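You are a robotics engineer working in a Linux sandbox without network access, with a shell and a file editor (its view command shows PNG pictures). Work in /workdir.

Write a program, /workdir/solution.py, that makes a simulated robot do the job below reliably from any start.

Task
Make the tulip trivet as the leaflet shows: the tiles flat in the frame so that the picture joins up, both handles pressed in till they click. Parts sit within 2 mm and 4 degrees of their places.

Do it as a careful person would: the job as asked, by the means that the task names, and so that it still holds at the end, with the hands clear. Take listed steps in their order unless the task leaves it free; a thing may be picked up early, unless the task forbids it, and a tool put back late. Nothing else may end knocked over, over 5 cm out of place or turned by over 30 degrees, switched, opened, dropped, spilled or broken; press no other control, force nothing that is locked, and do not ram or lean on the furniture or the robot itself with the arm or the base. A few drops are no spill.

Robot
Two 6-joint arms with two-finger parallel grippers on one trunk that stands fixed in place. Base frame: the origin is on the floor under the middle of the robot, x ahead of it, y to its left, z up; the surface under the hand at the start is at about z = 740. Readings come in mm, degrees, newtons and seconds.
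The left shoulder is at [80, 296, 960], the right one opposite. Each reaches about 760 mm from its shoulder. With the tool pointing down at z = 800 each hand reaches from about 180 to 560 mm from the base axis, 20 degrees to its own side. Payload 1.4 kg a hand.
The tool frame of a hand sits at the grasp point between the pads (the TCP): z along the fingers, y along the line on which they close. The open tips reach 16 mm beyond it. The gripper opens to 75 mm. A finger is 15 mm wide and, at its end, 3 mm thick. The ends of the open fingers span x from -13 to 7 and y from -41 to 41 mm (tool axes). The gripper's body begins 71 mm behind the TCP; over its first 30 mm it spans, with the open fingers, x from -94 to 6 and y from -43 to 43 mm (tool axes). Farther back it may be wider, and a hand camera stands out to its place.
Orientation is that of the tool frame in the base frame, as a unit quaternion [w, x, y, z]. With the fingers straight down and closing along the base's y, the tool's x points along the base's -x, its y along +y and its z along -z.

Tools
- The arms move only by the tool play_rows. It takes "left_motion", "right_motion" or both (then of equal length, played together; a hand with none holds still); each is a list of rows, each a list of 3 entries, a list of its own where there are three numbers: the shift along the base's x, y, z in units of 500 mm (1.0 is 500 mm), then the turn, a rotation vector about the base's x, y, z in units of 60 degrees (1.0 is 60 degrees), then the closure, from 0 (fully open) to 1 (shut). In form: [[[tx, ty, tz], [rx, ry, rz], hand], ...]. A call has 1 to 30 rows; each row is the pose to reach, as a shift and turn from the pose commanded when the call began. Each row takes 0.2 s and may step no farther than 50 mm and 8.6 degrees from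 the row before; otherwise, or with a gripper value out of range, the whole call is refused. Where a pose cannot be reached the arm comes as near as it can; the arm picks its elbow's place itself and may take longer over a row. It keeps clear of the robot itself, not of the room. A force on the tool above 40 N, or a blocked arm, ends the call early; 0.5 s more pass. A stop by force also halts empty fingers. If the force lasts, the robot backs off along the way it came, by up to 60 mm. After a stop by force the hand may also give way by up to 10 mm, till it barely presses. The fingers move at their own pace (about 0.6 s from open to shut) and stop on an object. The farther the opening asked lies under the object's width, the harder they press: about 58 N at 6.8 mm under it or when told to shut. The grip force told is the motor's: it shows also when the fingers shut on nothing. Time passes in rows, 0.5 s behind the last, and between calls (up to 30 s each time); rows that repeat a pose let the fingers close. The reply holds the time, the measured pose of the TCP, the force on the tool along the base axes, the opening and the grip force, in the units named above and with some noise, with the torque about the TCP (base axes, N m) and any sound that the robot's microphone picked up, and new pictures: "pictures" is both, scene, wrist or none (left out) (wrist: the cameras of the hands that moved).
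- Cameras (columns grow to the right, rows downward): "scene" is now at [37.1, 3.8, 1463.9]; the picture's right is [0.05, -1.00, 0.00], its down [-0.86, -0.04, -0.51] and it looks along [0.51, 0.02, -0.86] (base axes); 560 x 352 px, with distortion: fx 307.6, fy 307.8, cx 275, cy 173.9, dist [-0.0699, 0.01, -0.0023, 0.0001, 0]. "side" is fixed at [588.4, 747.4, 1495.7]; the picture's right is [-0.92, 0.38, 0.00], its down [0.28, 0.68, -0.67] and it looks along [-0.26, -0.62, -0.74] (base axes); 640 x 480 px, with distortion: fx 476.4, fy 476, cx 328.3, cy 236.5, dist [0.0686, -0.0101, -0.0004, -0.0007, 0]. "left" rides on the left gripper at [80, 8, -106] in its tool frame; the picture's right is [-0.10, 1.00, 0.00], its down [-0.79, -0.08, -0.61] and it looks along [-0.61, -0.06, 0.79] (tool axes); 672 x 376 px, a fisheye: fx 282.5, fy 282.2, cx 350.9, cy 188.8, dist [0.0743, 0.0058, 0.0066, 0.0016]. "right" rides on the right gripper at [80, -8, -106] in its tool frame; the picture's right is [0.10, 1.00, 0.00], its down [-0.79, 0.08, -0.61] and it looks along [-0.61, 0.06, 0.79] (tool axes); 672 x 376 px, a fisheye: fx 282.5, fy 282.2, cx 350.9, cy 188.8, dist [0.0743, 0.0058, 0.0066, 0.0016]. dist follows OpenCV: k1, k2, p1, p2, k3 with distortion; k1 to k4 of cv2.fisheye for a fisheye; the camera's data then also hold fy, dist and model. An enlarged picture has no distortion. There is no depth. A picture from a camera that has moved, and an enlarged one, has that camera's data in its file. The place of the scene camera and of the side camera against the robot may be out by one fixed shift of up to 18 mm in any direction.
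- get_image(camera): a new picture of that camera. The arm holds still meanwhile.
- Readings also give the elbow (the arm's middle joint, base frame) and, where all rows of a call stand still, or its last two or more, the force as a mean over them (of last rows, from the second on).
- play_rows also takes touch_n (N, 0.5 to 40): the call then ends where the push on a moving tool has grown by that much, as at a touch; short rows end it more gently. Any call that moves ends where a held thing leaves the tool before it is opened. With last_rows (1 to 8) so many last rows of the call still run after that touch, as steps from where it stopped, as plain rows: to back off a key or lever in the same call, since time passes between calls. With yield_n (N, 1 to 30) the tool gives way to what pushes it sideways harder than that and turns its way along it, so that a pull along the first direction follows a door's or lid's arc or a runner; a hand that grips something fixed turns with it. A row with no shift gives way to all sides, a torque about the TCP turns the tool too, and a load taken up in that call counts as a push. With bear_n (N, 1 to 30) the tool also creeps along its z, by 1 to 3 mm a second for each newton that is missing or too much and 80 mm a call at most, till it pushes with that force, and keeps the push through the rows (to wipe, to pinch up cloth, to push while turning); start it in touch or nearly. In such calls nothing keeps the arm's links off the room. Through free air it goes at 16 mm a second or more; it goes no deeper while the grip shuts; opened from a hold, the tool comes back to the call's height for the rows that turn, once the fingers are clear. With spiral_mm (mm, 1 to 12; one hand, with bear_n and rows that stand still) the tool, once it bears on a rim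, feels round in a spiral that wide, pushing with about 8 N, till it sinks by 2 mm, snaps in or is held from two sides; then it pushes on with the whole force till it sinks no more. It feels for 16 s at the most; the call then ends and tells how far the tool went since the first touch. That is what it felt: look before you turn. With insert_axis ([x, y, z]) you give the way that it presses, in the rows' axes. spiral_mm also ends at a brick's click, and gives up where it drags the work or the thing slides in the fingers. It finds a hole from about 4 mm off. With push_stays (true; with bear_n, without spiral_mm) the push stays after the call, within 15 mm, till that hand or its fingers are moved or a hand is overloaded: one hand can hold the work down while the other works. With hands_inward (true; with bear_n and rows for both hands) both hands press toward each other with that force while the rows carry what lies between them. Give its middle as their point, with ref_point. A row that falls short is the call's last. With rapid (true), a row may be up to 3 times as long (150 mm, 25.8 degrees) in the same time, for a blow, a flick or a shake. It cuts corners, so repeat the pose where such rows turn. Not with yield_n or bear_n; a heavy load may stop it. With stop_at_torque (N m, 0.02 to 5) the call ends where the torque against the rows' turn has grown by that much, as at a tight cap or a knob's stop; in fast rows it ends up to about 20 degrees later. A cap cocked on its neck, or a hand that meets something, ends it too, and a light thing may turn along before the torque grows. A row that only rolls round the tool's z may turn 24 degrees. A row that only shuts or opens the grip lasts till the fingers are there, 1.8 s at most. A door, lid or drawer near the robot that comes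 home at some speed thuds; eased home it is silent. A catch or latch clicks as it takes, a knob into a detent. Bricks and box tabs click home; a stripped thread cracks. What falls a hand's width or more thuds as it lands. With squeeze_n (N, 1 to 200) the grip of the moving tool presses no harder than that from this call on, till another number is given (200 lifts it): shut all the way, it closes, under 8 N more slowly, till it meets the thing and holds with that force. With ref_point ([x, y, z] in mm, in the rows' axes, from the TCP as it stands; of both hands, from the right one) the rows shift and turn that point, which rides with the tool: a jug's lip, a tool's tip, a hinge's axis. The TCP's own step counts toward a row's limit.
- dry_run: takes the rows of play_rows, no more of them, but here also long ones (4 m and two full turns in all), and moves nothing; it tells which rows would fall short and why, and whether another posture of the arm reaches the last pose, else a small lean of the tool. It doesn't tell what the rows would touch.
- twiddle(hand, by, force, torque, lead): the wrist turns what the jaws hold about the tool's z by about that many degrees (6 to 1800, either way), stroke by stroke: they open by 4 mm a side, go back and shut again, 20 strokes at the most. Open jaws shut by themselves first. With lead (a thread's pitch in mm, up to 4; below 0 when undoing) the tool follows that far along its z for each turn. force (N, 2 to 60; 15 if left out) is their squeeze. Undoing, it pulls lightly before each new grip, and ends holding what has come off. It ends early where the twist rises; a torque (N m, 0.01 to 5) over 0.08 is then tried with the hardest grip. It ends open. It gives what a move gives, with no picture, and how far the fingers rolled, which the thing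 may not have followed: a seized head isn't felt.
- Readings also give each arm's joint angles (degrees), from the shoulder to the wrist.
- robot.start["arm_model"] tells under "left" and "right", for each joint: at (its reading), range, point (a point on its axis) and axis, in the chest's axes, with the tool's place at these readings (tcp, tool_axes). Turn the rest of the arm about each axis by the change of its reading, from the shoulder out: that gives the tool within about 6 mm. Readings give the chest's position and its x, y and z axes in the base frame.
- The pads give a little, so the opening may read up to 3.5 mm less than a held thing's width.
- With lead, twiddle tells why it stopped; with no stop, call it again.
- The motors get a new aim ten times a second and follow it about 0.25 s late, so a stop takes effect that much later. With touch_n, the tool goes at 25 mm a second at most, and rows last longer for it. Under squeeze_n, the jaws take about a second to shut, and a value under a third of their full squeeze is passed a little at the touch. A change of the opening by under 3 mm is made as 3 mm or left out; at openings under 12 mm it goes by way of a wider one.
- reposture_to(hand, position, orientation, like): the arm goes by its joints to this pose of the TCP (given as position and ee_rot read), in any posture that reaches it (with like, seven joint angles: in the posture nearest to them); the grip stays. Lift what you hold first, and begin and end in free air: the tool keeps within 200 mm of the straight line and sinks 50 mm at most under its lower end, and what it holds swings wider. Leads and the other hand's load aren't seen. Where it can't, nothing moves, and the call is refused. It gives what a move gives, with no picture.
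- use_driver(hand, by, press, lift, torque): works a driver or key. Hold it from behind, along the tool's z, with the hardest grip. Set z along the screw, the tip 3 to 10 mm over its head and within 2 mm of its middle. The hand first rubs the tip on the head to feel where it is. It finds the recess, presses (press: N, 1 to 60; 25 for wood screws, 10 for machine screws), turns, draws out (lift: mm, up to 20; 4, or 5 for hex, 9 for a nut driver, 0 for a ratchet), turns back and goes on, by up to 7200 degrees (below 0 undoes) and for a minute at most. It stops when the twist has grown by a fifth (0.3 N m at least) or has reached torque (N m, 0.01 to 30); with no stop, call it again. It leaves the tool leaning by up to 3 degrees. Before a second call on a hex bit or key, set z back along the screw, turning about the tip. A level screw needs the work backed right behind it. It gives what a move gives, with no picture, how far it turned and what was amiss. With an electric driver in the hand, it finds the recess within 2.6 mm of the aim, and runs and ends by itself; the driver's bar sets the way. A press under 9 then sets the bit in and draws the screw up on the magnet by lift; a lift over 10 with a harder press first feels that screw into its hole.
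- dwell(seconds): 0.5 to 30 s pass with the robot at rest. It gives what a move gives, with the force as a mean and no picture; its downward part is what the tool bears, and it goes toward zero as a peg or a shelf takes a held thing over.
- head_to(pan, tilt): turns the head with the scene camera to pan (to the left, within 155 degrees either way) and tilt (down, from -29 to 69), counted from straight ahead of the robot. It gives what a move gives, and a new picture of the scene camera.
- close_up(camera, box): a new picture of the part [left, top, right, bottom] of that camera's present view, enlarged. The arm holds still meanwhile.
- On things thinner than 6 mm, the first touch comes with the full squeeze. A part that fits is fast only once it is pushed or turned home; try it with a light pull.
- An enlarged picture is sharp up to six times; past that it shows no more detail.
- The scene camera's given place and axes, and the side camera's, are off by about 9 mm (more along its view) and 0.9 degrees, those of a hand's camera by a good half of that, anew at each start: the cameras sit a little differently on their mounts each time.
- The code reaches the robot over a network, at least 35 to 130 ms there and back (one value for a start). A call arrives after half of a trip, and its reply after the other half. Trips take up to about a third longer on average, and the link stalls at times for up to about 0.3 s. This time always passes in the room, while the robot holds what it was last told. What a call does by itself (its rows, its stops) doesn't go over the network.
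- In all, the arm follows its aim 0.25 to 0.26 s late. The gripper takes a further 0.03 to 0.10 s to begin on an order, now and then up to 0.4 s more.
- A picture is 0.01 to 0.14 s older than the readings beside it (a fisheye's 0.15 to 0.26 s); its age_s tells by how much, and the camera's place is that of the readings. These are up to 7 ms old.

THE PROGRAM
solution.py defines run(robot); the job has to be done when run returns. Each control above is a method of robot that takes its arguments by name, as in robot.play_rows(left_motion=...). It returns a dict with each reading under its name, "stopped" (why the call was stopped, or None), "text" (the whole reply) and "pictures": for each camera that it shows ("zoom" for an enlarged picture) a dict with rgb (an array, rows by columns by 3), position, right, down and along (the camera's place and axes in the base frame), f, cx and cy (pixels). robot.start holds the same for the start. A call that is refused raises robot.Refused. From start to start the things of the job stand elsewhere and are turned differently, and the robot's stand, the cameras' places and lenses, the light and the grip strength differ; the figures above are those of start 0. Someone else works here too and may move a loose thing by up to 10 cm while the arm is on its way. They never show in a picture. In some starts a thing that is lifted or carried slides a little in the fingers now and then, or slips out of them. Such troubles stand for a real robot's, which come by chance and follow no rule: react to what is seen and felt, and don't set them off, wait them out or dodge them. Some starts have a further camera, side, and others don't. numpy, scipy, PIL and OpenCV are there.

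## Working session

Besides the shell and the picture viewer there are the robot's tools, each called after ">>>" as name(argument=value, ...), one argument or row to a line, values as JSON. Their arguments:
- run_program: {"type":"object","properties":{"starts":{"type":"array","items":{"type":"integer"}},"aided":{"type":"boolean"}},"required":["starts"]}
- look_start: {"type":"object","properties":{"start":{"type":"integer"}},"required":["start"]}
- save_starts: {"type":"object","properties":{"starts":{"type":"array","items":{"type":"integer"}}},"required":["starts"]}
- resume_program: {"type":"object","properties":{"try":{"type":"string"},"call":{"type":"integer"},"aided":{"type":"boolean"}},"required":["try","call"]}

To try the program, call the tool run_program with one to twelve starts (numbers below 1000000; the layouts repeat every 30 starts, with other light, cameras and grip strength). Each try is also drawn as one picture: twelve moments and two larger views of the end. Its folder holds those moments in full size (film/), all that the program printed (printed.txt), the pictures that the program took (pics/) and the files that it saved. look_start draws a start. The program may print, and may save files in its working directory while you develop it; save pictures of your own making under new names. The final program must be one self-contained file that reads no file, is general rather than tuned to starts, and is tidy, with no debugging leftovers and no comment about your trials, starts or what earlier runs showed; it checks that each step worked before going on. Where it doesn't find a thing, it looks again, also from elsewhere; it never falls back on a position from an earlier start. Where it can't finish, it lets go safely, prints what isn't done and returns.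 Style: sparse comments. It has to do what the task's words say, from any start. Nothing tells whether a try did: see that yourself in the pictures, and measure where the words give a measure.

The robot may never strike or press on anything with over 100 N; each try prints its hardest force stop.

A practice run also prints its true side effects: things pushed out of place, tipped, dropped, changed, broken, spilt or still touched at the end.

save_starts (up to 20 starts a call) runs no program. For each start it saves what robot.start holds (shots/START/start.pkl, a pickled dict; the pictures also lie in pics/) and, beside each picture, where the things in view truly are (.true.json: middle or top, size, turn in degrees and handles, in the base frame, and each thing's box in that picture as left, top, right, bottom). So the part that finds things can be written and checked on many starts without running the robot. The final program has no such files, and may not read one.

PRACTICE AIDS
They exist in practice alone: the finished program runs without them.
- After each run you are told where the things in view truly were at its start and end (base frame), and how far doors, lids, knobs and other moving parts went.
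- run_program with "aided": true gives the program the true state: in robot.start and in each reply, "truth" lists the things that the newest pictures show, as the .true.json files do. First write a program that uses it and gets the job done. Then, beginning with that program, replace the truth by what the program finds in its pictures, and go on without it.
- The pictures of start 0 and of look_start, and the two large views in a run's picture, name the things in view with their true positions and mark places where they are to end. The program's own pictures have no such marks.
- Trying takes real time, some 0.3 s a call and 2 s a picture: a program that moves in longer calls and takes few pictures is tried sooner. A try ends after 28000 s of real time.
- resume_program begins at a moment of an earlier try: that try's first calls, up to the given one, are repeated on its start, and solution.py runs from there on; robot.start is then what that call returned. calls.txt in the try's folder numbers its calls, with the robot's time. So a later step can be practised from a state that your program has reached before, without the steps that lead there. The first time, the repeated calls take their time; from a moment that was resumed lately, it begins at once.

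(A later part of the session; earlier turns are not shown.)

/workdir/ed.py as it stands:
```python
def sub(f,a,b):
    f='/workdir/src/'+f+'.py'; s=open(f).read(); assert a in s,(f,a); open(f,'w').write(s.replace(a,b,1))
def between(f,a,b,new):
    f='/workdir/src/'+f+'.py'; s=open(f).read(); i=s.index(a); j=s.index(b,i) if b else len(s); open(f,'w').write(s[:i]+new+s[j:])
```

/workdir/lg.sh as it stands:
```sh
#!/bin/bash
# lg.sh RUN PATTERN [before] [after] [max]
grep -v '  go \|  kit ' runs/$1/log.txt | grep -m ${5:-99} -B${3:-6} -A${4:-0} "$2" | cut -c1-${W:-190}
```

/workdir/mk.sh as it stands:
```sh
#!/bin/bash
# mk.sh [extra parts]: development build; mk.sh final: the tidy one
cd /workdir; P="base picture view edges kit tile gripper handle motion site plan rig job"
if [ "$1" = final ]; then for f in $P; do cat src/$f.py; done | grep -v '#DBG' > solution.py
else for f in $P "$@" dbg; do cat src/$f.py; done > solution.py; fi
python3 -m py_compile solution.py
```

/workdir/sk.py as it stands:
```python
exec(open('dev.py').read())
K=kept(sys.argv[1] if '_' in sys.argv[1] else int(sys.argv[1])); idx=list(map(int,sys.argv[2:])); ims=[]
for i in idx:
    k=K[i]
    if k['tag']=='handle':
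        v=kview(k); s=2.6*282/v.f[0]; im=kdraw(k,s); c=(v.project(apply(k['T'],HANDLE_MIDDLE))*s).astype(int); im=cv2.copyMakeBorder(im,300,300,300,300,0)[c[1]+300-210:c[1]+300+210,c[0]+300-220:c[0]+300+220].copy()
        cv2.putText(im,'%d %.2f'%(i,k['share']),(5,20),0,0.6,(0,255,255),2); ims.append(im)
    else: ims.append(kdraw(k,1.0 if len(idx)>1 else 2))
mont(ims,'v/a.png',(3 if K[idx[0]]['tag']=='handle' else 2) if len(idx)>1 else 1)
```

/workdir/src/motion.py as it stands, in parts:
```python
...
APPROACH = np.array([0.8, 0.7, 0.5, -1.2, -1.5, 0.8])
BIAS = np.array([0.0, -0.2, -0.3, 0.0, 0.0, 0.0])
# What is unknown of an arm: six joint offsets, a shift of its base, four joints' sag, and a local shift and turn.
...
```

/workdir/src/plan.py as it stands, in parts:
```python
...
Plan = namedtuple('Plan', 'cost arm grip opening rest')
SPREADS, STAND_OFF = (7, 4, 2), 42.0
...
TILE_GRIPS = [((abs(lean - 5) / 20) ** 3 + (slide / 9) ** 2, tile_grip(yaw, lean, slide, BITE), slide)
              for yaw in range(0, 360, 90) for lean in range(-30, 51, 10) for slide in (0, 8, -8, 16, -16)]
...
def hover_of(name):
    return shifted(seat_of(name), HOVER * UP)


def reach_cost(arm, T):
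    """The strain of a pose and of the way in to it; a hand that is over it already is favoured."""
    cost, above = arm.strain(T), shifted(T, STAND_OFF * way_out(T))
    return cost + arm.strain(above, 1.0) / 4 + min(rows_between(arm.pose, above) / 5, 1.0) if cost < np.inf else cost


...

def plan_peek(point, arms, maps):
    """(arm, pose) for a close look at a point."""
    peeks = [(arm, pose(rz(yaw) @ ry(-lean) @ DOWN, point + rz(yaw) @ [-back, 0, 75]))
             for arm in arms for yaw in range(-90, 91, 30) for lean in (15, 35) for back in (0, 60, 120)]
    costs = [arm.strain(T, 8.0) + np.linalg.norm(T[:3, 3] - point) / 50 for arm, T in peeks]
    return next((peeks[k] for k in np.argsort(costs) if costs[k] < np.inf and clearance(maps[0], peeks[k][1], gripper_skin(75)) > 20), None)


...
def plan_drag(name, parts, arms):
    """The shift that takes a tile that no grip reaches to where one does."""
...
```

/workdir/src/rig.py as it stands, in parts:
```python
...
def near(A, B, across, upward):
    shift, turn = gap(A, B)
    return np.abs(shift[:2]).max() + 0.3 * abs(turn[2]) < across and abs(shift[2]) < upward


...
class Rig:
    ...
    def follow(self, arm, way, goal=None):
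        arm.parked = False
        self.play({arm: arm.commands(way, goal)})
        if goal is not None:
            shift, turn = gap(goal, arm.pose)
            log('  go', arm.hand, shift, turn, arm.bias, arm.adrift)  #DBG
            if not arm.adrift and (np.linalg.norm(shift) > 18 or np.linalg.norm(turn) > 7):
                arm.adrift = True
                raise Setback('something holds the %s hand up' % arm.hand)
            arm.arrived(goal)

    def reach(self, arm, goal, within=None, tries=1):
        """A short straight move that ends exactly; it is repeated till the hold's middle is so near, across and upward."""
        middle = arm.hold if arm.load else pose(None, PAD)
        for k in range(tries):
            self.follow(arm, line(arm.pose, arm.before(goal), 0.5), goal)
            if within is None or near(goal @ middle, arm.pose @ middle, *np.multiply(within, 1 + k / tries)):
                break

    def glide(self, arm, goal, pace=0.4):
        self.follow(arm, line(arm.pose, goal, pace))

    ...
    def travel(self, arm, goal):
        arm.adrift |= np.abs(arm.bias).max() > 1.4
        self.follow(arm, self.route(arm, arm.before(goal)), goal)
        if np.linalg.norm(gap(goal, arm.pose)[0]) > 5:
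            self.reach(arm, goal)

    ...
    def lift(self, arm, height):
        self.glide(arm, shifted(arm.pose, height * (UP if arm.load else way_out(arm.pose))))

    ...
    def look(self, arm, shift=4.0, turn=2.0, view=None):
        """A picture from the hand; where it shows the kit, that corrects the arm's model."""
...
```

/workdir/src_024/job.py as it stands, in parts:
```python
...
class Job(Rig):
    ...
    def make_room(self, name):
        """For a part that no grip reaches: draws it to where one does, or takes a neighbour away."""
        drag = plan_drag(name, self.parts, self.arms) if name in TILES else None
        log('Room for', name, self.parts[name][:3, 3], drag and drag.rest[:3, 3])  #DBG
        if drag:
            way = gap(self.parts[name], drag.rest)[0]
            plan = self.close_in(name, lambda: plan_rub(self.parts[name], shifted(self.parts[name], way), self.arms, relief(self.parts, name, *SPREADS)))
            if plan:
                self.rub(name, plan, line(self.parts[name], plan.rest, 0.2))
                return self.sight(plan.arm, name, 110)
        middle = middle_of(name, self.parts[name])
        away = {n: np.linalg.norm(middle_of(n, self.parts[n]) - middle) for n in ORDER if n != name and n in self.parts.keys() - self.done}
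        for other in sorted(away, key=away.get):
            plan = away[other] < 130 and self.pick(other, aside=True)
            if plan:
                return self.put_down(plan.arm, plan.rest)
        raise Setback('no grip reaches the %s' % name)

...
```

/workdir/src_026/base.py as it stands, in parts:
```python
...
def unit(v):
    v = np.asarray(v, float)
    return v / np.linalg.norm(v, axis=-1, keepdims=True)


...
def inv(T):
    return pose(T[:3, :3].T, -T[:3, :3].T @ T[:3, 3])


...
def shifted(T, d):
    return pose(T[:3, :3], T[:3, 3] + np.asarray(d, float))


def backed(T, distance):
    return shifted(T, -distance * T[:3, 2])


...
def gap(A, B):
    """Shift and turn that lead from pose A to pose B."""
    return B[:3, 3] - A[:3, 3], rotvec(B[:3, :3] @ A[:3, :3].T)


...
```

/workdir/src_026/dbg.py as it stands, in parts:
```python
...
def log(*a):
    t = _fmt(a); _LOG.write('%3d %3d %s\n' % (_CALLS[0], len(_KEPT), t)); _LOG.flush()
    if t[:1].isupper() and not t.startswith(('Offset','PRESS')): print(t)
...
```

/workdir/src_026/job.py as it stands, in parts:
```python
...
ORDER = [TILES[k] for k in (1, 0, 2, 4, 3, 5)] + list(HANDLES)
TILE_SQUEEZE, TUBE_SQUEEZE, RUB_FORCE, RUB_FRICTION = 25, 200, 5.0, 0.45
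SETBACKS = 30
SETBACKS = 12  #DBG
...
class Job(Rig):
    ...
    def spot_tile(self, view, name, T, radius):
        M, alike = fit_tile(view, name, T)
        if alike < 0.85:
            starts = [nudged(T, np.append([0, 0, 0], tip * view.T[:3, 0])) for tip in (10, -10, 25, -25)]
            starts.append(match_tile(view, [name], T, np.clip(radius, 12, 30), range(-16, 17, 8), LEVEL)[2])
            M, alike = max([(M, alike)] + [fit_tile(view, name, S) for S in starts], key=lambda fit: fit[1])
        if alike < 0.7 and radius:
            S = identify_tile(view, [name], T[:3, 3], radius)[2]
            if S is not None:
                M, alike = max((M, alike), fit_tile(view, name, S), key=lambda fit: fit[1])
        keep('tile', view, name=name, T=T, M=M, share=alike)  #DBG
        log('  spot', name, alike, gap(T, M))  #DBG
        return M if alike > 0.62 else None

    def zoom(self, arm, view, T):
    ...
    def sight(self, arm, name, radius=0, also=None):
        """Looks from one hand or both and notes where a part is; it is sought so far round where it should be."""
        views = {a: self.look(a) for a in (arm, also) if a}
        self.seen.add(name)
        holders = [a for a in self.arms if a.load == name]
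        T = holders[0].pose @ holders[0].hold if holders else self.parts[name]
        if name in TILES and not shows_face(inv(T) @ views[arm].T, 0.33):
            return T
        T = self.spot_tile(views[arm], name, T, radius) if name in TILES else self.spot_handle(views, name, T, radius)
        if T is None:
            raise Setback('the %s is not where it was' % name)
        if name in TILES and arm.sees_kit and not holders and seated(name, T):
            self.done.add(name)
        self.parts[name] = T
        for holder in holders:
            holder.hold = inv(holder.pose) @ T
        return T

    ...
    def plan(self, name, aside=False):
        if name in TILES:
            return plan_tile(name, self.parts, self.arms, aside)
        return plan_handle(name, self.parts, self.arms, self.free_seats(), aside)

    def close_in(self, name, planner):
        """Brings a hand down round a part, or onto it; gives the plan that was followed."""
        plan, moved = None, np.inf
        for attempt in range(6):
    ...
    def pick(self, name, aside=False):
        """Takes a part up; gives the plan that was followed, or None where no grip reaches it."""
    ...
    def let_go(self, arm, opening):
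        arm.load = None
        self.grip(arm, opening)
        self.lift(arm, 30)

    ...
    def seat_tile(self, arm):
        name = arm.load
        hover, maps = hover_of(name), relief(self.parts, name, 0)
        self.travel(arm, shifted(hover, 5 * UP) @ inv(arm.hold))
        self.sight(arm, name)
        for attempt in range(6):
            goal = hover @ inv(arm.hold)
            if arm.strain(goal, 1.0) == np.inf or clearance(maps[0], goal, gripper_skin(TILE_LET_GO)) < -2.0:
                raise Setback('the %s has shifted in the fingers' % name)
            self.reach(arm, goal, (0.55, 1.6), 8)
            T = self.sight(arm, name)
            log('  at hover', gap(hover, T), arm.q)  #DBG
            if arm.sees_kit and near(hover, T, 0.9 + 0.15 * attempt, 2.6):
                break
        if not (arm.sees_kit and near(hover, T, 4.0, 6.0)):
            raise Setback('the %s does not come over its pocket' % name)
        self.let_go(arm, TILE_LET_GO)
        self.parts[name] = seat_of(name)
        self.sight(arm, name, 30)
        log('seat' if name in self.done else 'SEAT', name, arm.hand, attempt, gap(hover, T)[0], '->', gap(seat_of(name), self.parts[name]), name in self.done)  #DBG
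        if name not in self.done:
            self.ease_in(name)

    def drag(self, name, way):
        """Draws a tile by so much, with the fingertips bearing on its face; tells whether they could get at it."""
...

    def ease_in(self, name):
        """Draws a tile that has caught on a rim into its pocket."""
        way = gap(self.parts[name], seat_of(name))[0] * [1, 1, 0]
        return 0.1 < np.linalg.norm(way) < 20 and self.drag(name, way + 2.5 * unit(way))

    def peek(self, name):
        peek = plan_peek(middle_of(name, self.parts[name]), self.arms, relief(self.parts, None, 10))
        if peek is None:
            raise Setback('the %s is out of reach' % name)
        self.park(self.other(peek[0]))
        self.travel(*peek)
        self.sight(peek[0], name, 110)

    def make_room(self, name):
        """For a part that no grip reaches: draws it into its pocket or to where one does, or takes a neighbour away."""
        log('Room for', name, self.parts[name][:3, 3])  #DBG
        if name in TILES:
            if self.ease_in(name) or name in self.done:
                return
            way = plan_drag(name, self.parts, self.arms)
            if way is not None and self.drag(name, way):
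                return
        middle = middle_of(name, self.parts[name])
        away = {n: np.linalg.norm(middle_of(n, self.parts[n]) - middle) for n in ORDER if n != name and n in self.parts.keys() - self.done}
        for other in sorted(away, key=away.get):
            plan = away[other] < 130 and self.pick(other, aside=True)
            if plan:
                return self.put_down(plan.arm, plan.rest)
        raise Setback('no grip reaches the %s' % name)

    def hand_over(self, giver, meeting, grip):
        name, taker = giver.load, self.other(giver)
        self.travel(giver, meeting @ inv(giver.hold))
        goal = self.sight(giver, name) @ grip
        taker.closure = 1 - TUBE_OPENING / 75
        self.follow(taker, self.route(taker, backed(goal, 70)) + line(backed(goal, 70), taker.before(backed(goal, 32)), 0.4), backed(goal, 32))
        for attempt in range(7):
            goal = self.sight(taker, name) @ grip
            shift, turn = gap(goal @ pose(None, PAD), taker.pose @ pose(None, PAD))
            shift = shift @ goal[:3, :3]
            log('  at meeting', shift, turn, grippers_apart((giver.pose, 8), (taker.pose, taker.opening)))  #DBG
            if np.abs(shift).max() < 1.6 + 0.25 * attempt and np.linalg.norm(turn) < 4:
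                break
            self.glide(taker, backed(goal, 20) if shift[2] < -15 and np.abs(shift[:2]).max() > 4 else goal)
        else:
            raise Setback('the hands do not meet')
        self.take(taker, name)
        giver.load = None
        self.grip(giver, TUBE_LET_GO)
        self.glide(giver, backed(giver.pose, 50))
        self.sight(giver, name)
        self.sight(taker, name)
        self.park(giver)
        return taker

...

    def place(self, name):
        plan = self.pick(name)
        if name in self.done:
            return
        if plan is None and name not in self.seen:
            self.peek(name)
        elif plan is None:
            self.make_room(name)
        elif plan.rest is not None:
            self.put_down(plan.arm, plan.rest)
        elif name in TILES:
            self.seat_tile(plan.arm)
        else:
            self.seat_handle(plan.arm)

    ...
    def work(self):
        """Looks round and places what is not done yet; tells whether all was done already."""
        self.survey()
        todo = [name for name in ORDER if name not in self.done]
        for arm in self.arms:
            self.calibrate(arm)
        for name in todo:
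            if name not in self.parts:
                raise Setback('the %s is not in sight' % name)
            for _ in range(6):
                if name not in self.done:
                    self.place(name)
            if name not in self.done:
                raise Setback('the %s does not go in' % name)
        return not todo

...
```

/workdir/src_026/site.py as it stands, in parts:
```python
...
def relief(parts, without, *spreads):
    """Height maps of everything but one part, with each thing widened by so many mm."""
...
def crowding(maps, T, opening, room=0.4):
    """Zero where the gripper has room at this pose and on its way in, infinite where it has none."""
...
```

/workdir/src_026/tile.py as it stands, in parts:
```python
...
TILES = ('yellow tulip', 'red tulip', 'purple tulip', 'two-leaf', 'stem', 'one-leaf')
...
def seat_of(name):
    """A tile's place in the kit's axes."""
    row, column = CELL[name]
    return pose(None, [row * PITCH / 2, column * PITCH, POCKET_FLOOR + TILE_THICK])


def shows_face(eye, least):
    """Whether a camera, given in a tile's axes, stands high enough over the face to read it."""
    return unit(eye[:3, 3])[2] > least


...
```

```bash
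cd /workdir; cat > /tmp/p2.py <<'E'
from ed import *
sub('motion','BIAS = np.array([0.0, -0.2, -0.3, 0.0, 0.0, 0.0])','BIAS = np.array([0.0, -0.3, -0.3, 0.0, 0.0, 0.0])')
sub('rig','arm.adrift |= np.abs(arm.bias).max() > 1.4','arm.adrift |= np.abs(arm.bias - BIAS).max() > 0.9')
sub('plan','''def plan_peek(''','''def plan_nudge(name, parts, arms):
    """How to close the fingers just above the seated tiles, so that they push a caught tile over its pocket."""
    T, hover = parts[name], hover_of(name)
    if not near(seat_of(name), T, 12.0, 7.0):
        return None
    off, maps = unit((T[:3, 3] - hover[:3, 3] - 40 * T[:3, 2])[:2]), relief(parts, None, *SPREADS)
    goals = [(cost, hover @ grip, grip) for cost, grip, slide in TILE_GRIPS if slide == 0 and abs((hover @ grip)[:2, 1] @ off) > 0.7]
    plans = [Plan(cost + reach_cost(arm, goal) + crowding(maps[1:], goal, 75), arm, inv(T) @ goal, 75.0, goal)
             for arm in arms for cost, goal, grip in goals if shows_face(grip @ arm.mount, 0.39)]
    return min((p for p in plans if p.cost < np.inf), key=lambda p: p.cost, default=None)


def plan_peek(''')
between('job','''    def ease_in(self, name):''','''    def peek(''','''    def nudge(self, name):
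        """Pushes a tile that has caught on a rim into its pocket; tells whether the fingers could get at it."""
        plan = self.close_in(name, lambda: plan_nudge(name, self.parts, self.arms))
        if plan is None:
            return False
        arm = plan.arm
        was = self.parts[name]  #DBG
        self.look(arm)
        self.reach(arm, plan.rest, (1.0, 1.0), 5)
        self.grip(arm, NUDGE_OPENING, squeeze_n=NUDGE_SQUEEZE)
        log('  nudged', arm.opening, gap(plan.rest, arm.pose))  #DBG
        self.let_go(arm, 66)
        self.sight(arm, name, 30)
        log('NUDGE', name, gap(seat_of(name), was), '->', gap(seat_of(name), self.parts[name]), name in self.done)  #DBG
        return True

''')
sub('job','''        if name not in self.done:
            self.ease_in(name)
''','')
sub('job','''        """For a part that no grip reaches: draws it into its pocket or to where one does, or takes a neighbour away."""''','''        """For a part that no grip reaches: draws it to where one does, or takes a neighbour away."""''')
sub('job','''        if name in TILES:
            if self.ease_in(name) or name in self.done:
                return
            way = plan_drag(name, self.parts, self.arms)
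            if way is not None and self.drag(name, way):
                return
''','''        way = plan_drag(name, self.parts, self.arms) if name in TILES else None
        if way is not None and self.drag(name, way):
            return
''')
sub('job','''    def place(self, name):
        plan = self.pick(name)
''','''    def place(self, name, may_nudge):
        if may_nudge and name in TILES and self.nudge(name) or name in self.done:
            return
        plan = self.pick(name)
''')
sub('job','''            for _ in range(6):
                if name not in self.done:
                    self.place(name)
''','''            for attempt in range(8):
                if name not in self.done:
                    self.place(name, attempt % 4 < 3)
''')
sub('job','''TILE_SQUEEZE, TUBE_SQUEEZE, RUB_FORCE, RUB_FRICTION = 25, 200, 5.0, 0.45
''','''TILE_SQUEEZE, TUBE_SQUEEZE, NUDGE_SQUEEZE, NUDGE_OPENING = 25, 200, 8, 40.0
RUB_FORCE, RUB_FRICTION = 5.0, 0.45
''')
sub('job','''            self.done.add(name)
        self.parts[name] = T
''','''            self.done.add(name)
            T = seat_of(name)
        self.parts[name] = T
''')
sub('job','''        return M if alike > 0.62 else None
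''','''        return M if alike > (0.45 if near(T, M, 4.0, 4.0) else 0.62) else None
''')
sub('job','''        for attempt in range(7):
            goal = self.sight(taker, name) @ grip
''','''        trim = np.zeros(3)
        for attempt in range(7):
            goal = self.sight(taker, name) @ grip
''')
sub('job','''1.6 + 0.25 * attempt and np.linalg.norm(turn) < 4:
                break
            self.glide(taker, backed(goal, 20) if shift[2] < -15 and np.abs(shift[:2]).max() > 4 else goal)
''','''1.6 + 0.4 * attempt and np.linalg.norm(turn) < 4:
                break
            goal = backed(goal, 20) if shift[2] < -15 and np.abs(shift[:2]).max() > 4 else goal
            self.glide(taker, shifted(goal, trim))
            trim = np.clip(trim + 0.5 * gap(taker.pose, goal)[0], -5, 5)
''')
E
python3 /tmp/p2.py; grep -n "is self.parts\[name\]" src/job.py; ./mk.sh e12
```

```text
66:        self.done = {name for name in self.done if found.get(name) is self.parts[name]}
```

```bash
cd /workdir; cat > /tmp/p3.py <<'E'
from ed import *
sub('job','self.let_go(arm, 66)','self.let_go(arm, plan.opening)')
sub('job','''            shift, turn = gap(goal, arm.pose)
            log('  at grip''','''            if name in self.done:
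                return self.lift(arm, 30)
            shift, turn = gap(goal, arm.pose)
            log('  at grip''')
E
python3 /tmp/p3.py; ./mk.sh e12
```

```text
(no output)
```

>>> run_program(
  starts=[16,17,13,3,19],
  aided=true,
)

```text
start 16: the program ran to its end; ended at 828 s after 349 calls; force stops 0; side effects: none; picture: runs/027_start16/film.png
truly, at the start (base frame, mm): yellow tulip tile middle [506.0, -347.0, 758.0], turned -44.0 degrees; red tulip tile middle [412.0, 208.0, 758.0], turned -2.0 degrees; purple tulip tile middle [545.0, 349.0, 758.0], turned 151.0 degrees; two-leaf tile middle [433.0, -230.0, 758.0], turned -90.0 degrees; stem tile middle [537.0, -208.0, 758.0], turned -55.0 degrees; one-leaf tile middle [568.0, 196.0, 758.0], turned -72.0 degrees; brass handle middle [443.0, 346.0, 755.0], turned 132.0 degrees; brass handle middle [373.0, -338.0, 753.0], turned 165.0 degrees; trivet frame middle [478.0, -20.0, 760.0], turned -90.0 degrees; kit board middle [478.0, -20.0, 752.0], turned -90.0 degrees; leaflet middle [728.0, -82.0, 873.0], turned -91.0 degrees
truly, at the end (base frame, mm): yellow tulip tile middle [508.0, 38.0, 767.0], turned -90.0 degrees; red tulip tile middle [508.0, -19.0, 767.0], turned -90.0 degrees; purple tulip tile middle [508.0, -79.0, 767.0], turned -90.0 degrees; two-leaf tile middle [449.0, 39.0, 767.0], turned -90.0 degrees; stem tile middle [450.0, -20.0, 767.0], turned -90.0 degrees; one-leaf tile middle [449.0, -78.0, 767.0], turned -90.0 degrees; brass handle middle [479.0, -131.0, 779.0], turned 90.0 degrees; brass handle middle [479.0, 91.0, 779.0], turned -90.0 degrees
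SEAT purple tulip right 2 [0.38 0.74 0.35] -> [-4.0 3.6 4.4] [-0.02 -0.06 0.13] False
NUDGE purple tulip [-4.1 3.7 5.2] [-0.13 0.11 0.51] -> [1.03 3.1 2.97] [5.6 0.25 0.08] False
SEAT one-leaf left 0 [0.07 0.71 -1.17] -> [1.47 -0.32 2.75] [-5.9 -2.17 4.7] False
NUDGE one-leaf [0.78 -1.07 3.5] [-6.4 -1.02 4.1] -> [0.00 0.00 0.00] [0.00 0.00 0.00] True
The trivet is made.
End: calls 349 real 808 cpu 54

start 17: the program ran to its end; ended at 651 s after 296 calls; force stops 0; side effects: none; picture: runs/027_start17/film.png
truly, at the start (base frame, mm): yellow tulip tile middle [385.0, -375.0, 758.0], turned -134.0 degrees; red tulip tile middle [387.0, 236.0, 758.0], turned -93.0 degrees; purple tulip tile middle [518.0, 265.0, 758.0], turned -38.0 degrees; two-leaf tile middle [518.0, -401.0, 755.0], turned -112.0 degrees; stem tile middle [547.0, -237.0, 758.0], turned -68.0 degrees; one-leaf tile middle [566.0, 166.0, 758.0], turned -151.0 degrees; brass handle middle [448.0, 340.0, 759.0], turned 90.0 degrees; brass handle middle [481.0, -238.0, 759.0], turned -14.0 degrees; trivet frame middle [478.0, -20.0, 760.0], turned -90.0 degrees; kit board middle [478.0, -20.0, 752.0], turned -90.0 degrees
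truly, at the end (base frame, mm): yellow tulip tile middle [507.0, 39.0, 767.0], turned -90.0 degrees; red tulip tile middle [507.0, -20.0, 767.0], turned -90.0 degrees; purple tulip tile middle [506.0, -78.0, 767.0], turned -90.0 degrees; two-leaf tile middle [449.0, 38.0, 767.0], turned -90.0 degrees; stem tile middle [449.0, -20.0, 767.0], turned -90.0 degrees; one-leaf tile middle [448.0, -78.0, 767.0], turned -90.0 degrees; brass handle middle [478.0, -131.0, 779.0], turned 90.0 degrees; brass handle middle [478.0, 91.0, 779.0], turned -90.0 degrees
Setback: the purple tulip is not where it was
SEAT stem right 0 [-0.08 -0.43 -0.54] -> [-0.46 0.10 2.03] [0.10 5.6 -2.25] False
NUDGE stem [-0.60 0.13 2.46] [-0.08 5.8 -2.14] -> [0.00 0.00 0.00] [0.00 0.00 0.00] True
SEAT two-leaf right 0 [0.35 -0.74 0.16] -> [0.07 2.05 2.81] [5.8 0.37 1.39] False
NUDGE two-leaf [0.04 2.05 1.97] [5.8 0.30 1.38] -> [0.00 0.00 0.00] [0.00 0.00 0.00] True
The trivet is made.
End: calls 296 real 638 cpu 48

start 13: the program ran to its end; ended at 807 s after 354 calls; force stops 0; side effects: none; picture: runs/027_start13/film.png
truly, at the start (base frame, mm): yellow tulip tile middle [565.0, -269.0, 758.0], turned -49.0 degrees; red tulip tile middle [447.0, 264.0, 758.0], turned 149.0 degrees; purple tulip tile middle [617.0, 358.0, 758.0], turned 55.0 degrees; two-leaf tile middle [433.0, -196.0, 758.0], turned -122.0 degrees; stem tile middle [579.0, -149.0, 758.0], turned 90.0 degrees; one-leaf tile middle [573.0, 235.0, 758.0], turned 0.0 degrees; brass handle middle [534.0, 410.0, 753.0], turned 97.0 degrees; brass handle middle [460.0, -342.0, 754.0], turned -71.0 degrees; trivet frame middle [528.0, 30.0, 760.0], turned -90.0 degrees; kit board middle [528.0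, 30.0, 752.0], turned -90.0 degrees
truly, at the end (base frame, mm): yellow tulip tile middle [558.0, 88.0, 767.0], turned -90.0 degrees; red tulip tile middle [558.0, 30.0, 767.0], turned -90.0 degrees; purple tulip tile middle [558.0, -28.0, 767.0], turned -90.0 degrees; two-leaf tile middle [500.0, 88.0, 767.0], turned -90.0 degrees; stem tile middle [499.0, 31.0, 767.0], turned -90.0 degrees; one-leaf tile middle [500.0, -28.0, 767.0], turned -89.0 degrees; brass handle middle [528.0, -81.0, 779.0], turned 90.0 degrees; brass handle middle [529.0, 141.0, 779.0], turned -90.0 degrees
SEAT red tulip left 0 [-0.25 0.02 0.17] -> [0.67 -2.06 2.29] [-5.3 0.11 2.41] False
NUDGE red tulip [0.53 -2.07 1.77] [-5.6 0.13 2.32] -> [0.00 0.00 0.00] [0.00 0.00 0.00] True
SEAT purple tulip right 0 [0.61 0.48 0.62] -> [3.7 0.32 2.52] [-0.35 -5.4 0.32] False
NUDGE purple tulip [3.7 0.15 2.54] [-0.23 -5.4 0.69] -> [0.00 0.00 0.00] [0.00 0.00 0.00] True
SEAT two-leaf left 0 [0.31 0.05 -0.02] -> [-2.73 -0.64 2.54] [-0.05 6.1 0.00] False
NUDGE two-leaf [-2.74 -0.71 3.0] [0.06 6.2 -0.14] -> [0.00 0.00 0.00] [0.00 0.00 0.00] True
The trivet is made.
End: calls 354 real 773 cpu 55

start 3: the program ran to its end; ended at 972 s after 419 calls; force stops 0; side effects: none; picture: runs/027_start3/film.png
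truly, at the start (base frame, mm): yellow tulip tile middle [572.0, -411.0, 758.0], turned 16.0 degrees; red tulip tile middle [365.0, 114.0, 754.0], turned -102.0 degrees; purple tulip tile middle [585.0, 194.0, 756.0], turned -124.0 degrees; two-leaf tile middle [553.0, -503.0, 755.0], turned -128.0 degrees; stem tile middle [585.0, -297.0, 756.0], turned 101.0 degrees; one-leaf tile middle [523.0, 85.0, 758.0], turned 0.0 degrees; brass handle middle [419.0, 258.0, 753.0], turned 88.0 degrees; brass handle middle [440.0, -470.0, 758.0], turned -175.0 degrees; trivet frame middle [478.0, -120.0, 760.0], turned -90.0 degrees; kit board middle [478.0, -120.0, 752.0], turned -90.0 degrees
truly, at the end (base frame, mm): yellow tulip tile middle [507.0, -61.0, 767.0], turned -90.0 degrees; red tulip tile middle [508.0, -120.0, 767.0], turned -90.0 degrees; purple tulip tile middle [507.0, -178.0, 767.0], turned -90.0 degrees; two-leaf tile middle [449.0, -62.0, 767.0], turned -90.0 degrees; stem tile middle [449.0, -120.0, 767.0], turned -90.0 degrees; one-leaf tile middle [449.0, -178.0, 767.0], turned -89.0 degrees; brass handle middle [478.0, -231.0, 779.0], turned 90.0 degrees; brass handle middle [478.0, -9.0, 779.0], turned -90.0 degrees
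  54 stopped in row 8 (right hand): the held thing left the tool; the commanded pose is now the None
Setback: the yellow tulip slipped out
  72 stopped in row 7 (right hand): the held thing left the tool; the commanded pose is now the None
Setback: the yellow tulip slipped out
SEAT purple tulip right 0 [0.53 -0.22 -0.94] -> [4.4 3.7 5.4] [0.00 0.08 0.07] False
NUDGE purple tulip [4.3 4.0 4.1] [0.14 0.35 0.13] -> [0.00 0.00 0.00] [0.00 0.00 0.00] True
SEAT stem right 0 [-0.52 -0.10 -1.73] -> [0.47 1.78 3.1] [5.6 -0.33 0.88] False
NUDGE stem [0.27 2.68 1.75] [5.2 -0.33 0.81] -> [0.00 0.00 0.00] [0.00 0.00 0.00] True
SEAT two-leaf right 0 [-0.27 -0.15 -1.14] -> [-0.86 -0.30 2.53] [0.14 5.8 -1.07] False
NUDGE two-leaf [-1.24 -0.68 2.63] [0.15 5.3 -1.16] -> [0.00 0.00 0.00] [0.00 0.00 0.00] True
SEAT one-leaf right 0 [0.34 -0.36 -0.51] -> [-0.04 -4.0 4.7] [-5.0 5.5 6.2] False
NUDGE one-leaf [0.17 -3.7 3.5] [-4.8 5.2 6.3] -> [0.00 0.00 0.00] [0.00 0.00 0.00] True
Setback: the fingers missed the second handle
The trivet is made.
End: calls 419 real 949 cpu 71

start 19: the program ran to its end; ended at 836 s after 362 calls; force stops 0; side effects: none; picture: runs/027_start19/film.png
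truly, at the start (base frame, mm): yellow tulip tile middle [570.0, -315.0, 758.0], turned 175.0 degrees; red tulip tile middle [406.0, 268.0, 758.0], turned -62.0 degrees; purple tulip tile middle [557.0, 392.0, 758.0], turned -121.0 degrees; two-leaf tile middle [403.0, -225.0, 758.0], turned -137.0 degrees; stem tile middle [548.0, -183.0, 758.0], turned 159.0 degrees; one-leaf tile middle [524.0, 247.0, 758.0], turned -82.0 degrees; brass handle middle [382.0, 365.0, 755.0], turned -143.0 degrees; brass handle middle [366.0, -111.0, 753.0], turned -170.0 degrees; trivet frame middle [478.0, 30.0, 760.0], turned -90.0 degrees; kit board middle [478.0, 30.0, 752.0], turned -90.0 degrees
truly, at the end (base frame, mm): yellow tulip tile middle [508.0, 88.0, 767.0], turned -90.0 degrees; red tulip tile middle [508.0, 30.0, 767.0], turned -90.0 degrees; purple tulip tile middle [507.0, -29.0, 767.0], turned -90.0 degrees; two-leaf tile middle [449.0, 88.0, 767.0], turned -90.0 degrees; stem tile middle [449.0, 30.0, 767.0], turned -90.0 degrees; one-leaf tile middle [449.0, -29.0, 767.0], turned -90.0 degrees; brass handle middle [478.0, -81.0, 779.0], turned 90.0 degrees; brass handle middle [478.0, 141.0, 779.0], turned -90.0 degrees
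SEAT red tulip left 1 [-0.10 0.14 -0.42] -> [-2.03 0.25 2.38] [0.13 5.6 -2.33] False
NUDGE red tulip [-2.32 0.43 2.46] [0.47 5.8 -2.40] -> [0.00 0.00 0.00] [0.00 0.00 0.00] True
SEAT yellow tulip left 1 [-0.57 0.12 -0.28] -> [-2.41 2.15 3.7] [5.9 2.15 6.2] False
NUDGE yellow tulip [-2.15 2.25 3.5] [5.7 2.02 6.1] -> [0.00 0.00 0.00] [0.00 0.00 0.00] True
SEAT stem right 0 [0.35 -0.60 0.50] -> [2.11 0.01 2.72] [-0.28 -5.3 1.88] False
NUDGE stem [1.89 -0.04 2.59] [-0.37 -5.4 1.82] -> [0.00 0.00 0.00] [0.00 0.00 0.00] True
  162 stopped in row 16 (right hand): the held thing left the tool; the commanded pose is now th None
Setback: the two-leaf slipped out
SEAT one-leaf left 0 [-0.37 0.63 -1.98] -> [0.80 -3.6 1.87] [-5.7 0.03 0.07] False
NUDGE one-leaf [0.55 -3.7 1.46] [-5.6 -0.00 0.05] -> [0.00 0.00 0.00] [0.00 0.00 0.00] True
Setback: the fingers missed the first handle
The trivet is made.
End: calls 362 real 805 cpu 60
```

```bash
cd /workdir; ./lg.sh 027_start3 'fingers missed' 10 8; echo; ./lg.sh 027_start19 'fingers missed' 10 8; echo; ./lg.sh 027_start17 'not where' 5 3; grep -h 'at meeting' runs/027_start*/log.txt | cut -c1-100 | head -60
```

```text
326 166 plan second handle left 8.11 24.00 lean 35.00 [-32.0 -0.92 -16.1] False
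329 168   spot 1 second handle 0.84 False [-0.52 1.49 2.07] [1.72 2.51 -2.82]
329 168 plan second handle left 6.50 24.00 lean 20.00 [32.0 -1.39 -14.7] False
332 170   spot 1 second handle 0.76 False [1.13 -0.59 -0.66] [-2.48 1.12 -0.94]
332 170 plan second handle left 6.50 24.00 lean 22.56 [32.0 -1.39 -14.7] False
335 172   spot 1 second handle 0.73 False [-1.69 0.20 0.60] [4.4 -2.50 3.5]
335 172   at grip [0.41 3.2 1.46] [-4.6 2.75 -3.5]
338 174   spot 1 second handle 0.76 False [1.00 -0.64 -0.90] [-3.4 0.77 -1.53]
338 174   at grip [-0.80 -1.57 0.95] [2.96 -0.89 1.62]
339 174   gripped 12.20 54.10
339 174 setback: the fingers missed the second handle
346 174   base [0.31 1.61 0.00] [0.00 0.00 -0.23]
346 174 survey {'second': ([-60.0, 389.0, -8.0], 126)}
346 174 plan second handle left 8.05 24.00 lean 35.00 [32.0 -0.64 -16.3] False
350 176   spot 1 second handle 0.88 False [1.32 3.7 -0.46] [3.3 0.73 -0.35]
350 176 plan second handle left 6.26 24.00 lean 35.00 [32.0 -0.51 -16.3] False
353 178   spot 1 second handle 0.71 False [0.49 0.66 0.24] [3.1 0.21 -2.03]
353 178   at grip [0.03 -1.62 1.14] [-3.1 -0.19 1.99]
354 178   gripped 7.00 53.90

215 112 plan first handle left 6.26 24.00 lean 20.00 [-32.0 -1.39 -14.7] False
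220 114   spot 1 first handle 0.82 False [0.79 -1.06 1.09] [-2.49 -1.65 -2.28]
220 114 plan first handle left 6.26 24.00 lean 21.41 [-32.0 -1.39 -14.7] False
223 116   spot 1 first handle 0.89 False [-1.17 0.03 -1.14] [1.70 -0.79 1.75]
223 116   at grip [3.7 0.24 -1.52] [-1.51 0.98 -1.68]
226 118   spot 1 first handle 0.87 False [0.42 -0.27 0.18] [-0.39 1.06 0.14]
226 118   at grip [-1.93 1.37 -1.25] [0.53 -0.92 -0.11]
229 120   spot 1 first handle 0.91 False [-0.34 0.71 -0.22] [-0.33 -0.08 -0.96]
229 120   at grip [-1.18 -0.17 -0.43] [0.71 0.23 0.79]
230 120   gripped 0.00 44.00
230 120 setback: the fingers missed the first handle
238 120   base [-0.21 0.33 0.00] [0.00 0.00 -0.03]
238 120 survey {'first ': ([-143.0, -155.0, -4.0], 99), 'second': ([-96.0, 351.0, 6.0], 85)}
238 120 plan first handle right 4.95 24.00 lean 20.00 [-27.6 -1.19 -5.5] False
241 122   spot 1 first handle 0.84 False [0.93 -0.52 -3.1] [-3.6 3.6 -1.75]
241 122 plan first handle right 4.59 24.00 lean 0.00 [-25.7 -2.97 -3.4] False
244 124   spot 1 first handle 0.91 False [0.78 -0.19 0.40] [0.57 1.88 0.50]
244 124 plan first handle right 4.59 24.00 lean 1.96 [-25.7 -2.97 -3.4] False
247 126   spot 1 first handle 0.93 False [-0.21 0.37 0.01] [-0.51 0.91 -0.18]

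 54  28 seat yellow tulip right 0 [0.68 -0.32 0.67] -> [0.00 0.00 0.00] [0.00 0.00 0.00] True
 54  28 plan purple tulip left 4.44 67.00 lean 10.39 [0.00 0.00 -3.6] True
 58  30   spot purple tulip 0.97 [-0.77 -0.09 0.50] [0.20 0.60 0.08]
 58  30 plan purple tulip left 3.49 67.00 lean 9.79 [0.00 0.00 -3.6] True
 60  32   spot purple tulip 0.21 [5.0 10.0 17.3] [-18.2 -16.8 -4.6]
 60  32 setback: the purple tulip is not where it was
 67  32   base [-0.02 0.01 0.00] [0.00 0.00 -0.00]
 67  32 survey {'purple': ([-4.0, 241.0, 9.0], 0), 'stem': ([71.0, -218.0, 8.0], 0), 'one-le': ([89.0, 186.0, 9.0], 1), 'two-le': ([38.0, -382.0, 8.0], 18), 'first ': ([20.0, -222.0, 3.0], 9
 67  32 plan purple tulip left 4.44 67.00 lean 0.46 [0.00 0.00 -4.6] True
240 135   at meeting [0.49 0.83 -33.8] [0.41 -0.67 0.02] 20.13
243 137   at meeting [-0.80 4.3 -0.15] [0.21 -0.66 0.24] 7.31
246 139   at meeting [1.38 -2.92 -0.66] [0.10 0.39 -0.29] 7.80
249 141   at meeting [-0.87 1.44 0.10] [-0.02 -0.32 0.08] 7.91
304 168   at meeting [-3.5 -3.4 -33.2] [2.34 -0.60 0.15] 35.91
307 170   at meeting [-3.4 1.43 0.26] [0.90 0.31 0.46] 11.45
310 172   at meeting [-0.64 -2.12 -0.54] [-0.20 -0.12 -0.16] 14.09
239 124   at meeting [0.82 0.77 -33.4] [0.26 -0.74 0.20] 29.69
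242 126   at meeting [-2.52 2.24 -1.43] [0.07 -0.30 0.07] 23.87
245 128   at meeting [1.27 0.90 -0.68] [0.07 -0.36 0.03] 20.20
300 155   at meeting [-3.7 0.64 -32.6] [0.72 -0.02 0.26] 33.15
303 157   at meeting [-3.3 -1.58 0.16] [0.38 -0.13 0.15] 8.54
306 159   at meeting [0.26 0.09 -1.00] [-0.05 -0.45 -0.09] 12.06
187 102   at meeting [-1.91 1.23 -32.0] [0.38 0.68 0.71] 19.99
190 104   at meeting [-2.32 2.00 0.03] [1.00 -0.55 -0.05] 8.68
193 106   at meeting [0.91 -0.97 -1.14] [0.48 -0.02 0.07] 5.07
249 133   at meeting [3.8 -1.65 -32.1] [-0.68 0.70 -0.49] 23.24
252 135   at meeting [-4.0 1.07 0.05] [0.21 -0.25 -0.11] 16.07
255 137   at meeting [-0.34 0.85 -1.44] [0.35 -0.63 -0.18] 12.55
259 132   at meeting [-2.99 1.92 -31.9] [0.91 -0.14 -0.43] 35.18
262 134   at meeting [-1.16 -1.55 0.67] [-0.13 0.49 -0.04] 10.60
314 161   at meeting [-0.33 -0.70 -33.8] [1.15 0.07 -0.42] 19.60
317 163   at meeting [-1.85 3.5 -0.60] [0.37 -0.53 -0.08] 12.80
320 165   at meeting [-0.23 -0.87 -0.33] [0.27 -0.51 0.22] 15.04
271 137   at meeting [-7.7 -3.9 -31.4] [0.99 -2.05 0.13] 17.42
274 139   at meeting [-4.6 0.78 -21.9] [0.22 -1.87 0.06] 13.50
277 141   at meeting [-0.81 0.39 -20.4] [-0.22 -0.28 -0.08] 9.66
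280 143   at meeting [0.26 0.95 -1.74] [0.31 -0.77 0.63] 6.08
365 184   at meeting [-4.7 1.30 -34.2] [-0.82 -1.69 0.32] 40.50
368 186   at meeting [-2.40 0.61 -20.0] [-0.51 -0.63 -0.39] 29.03
371 188   at meeting [2.54 -0.11 0.26] [-0.66 0.12 -0.09] 18.12
374 190   at meeting [-0.44 1.67 0.04] [0.40 -0.34 -0.55] 15.10
```

```bash
cd /workdir; python3 sk.py 027_start19 113 115 117 119; cp v/a.png v/b.png; python3 sk.py 027_start3 167 169 171 173 175 177
```

```text
(no output)
```

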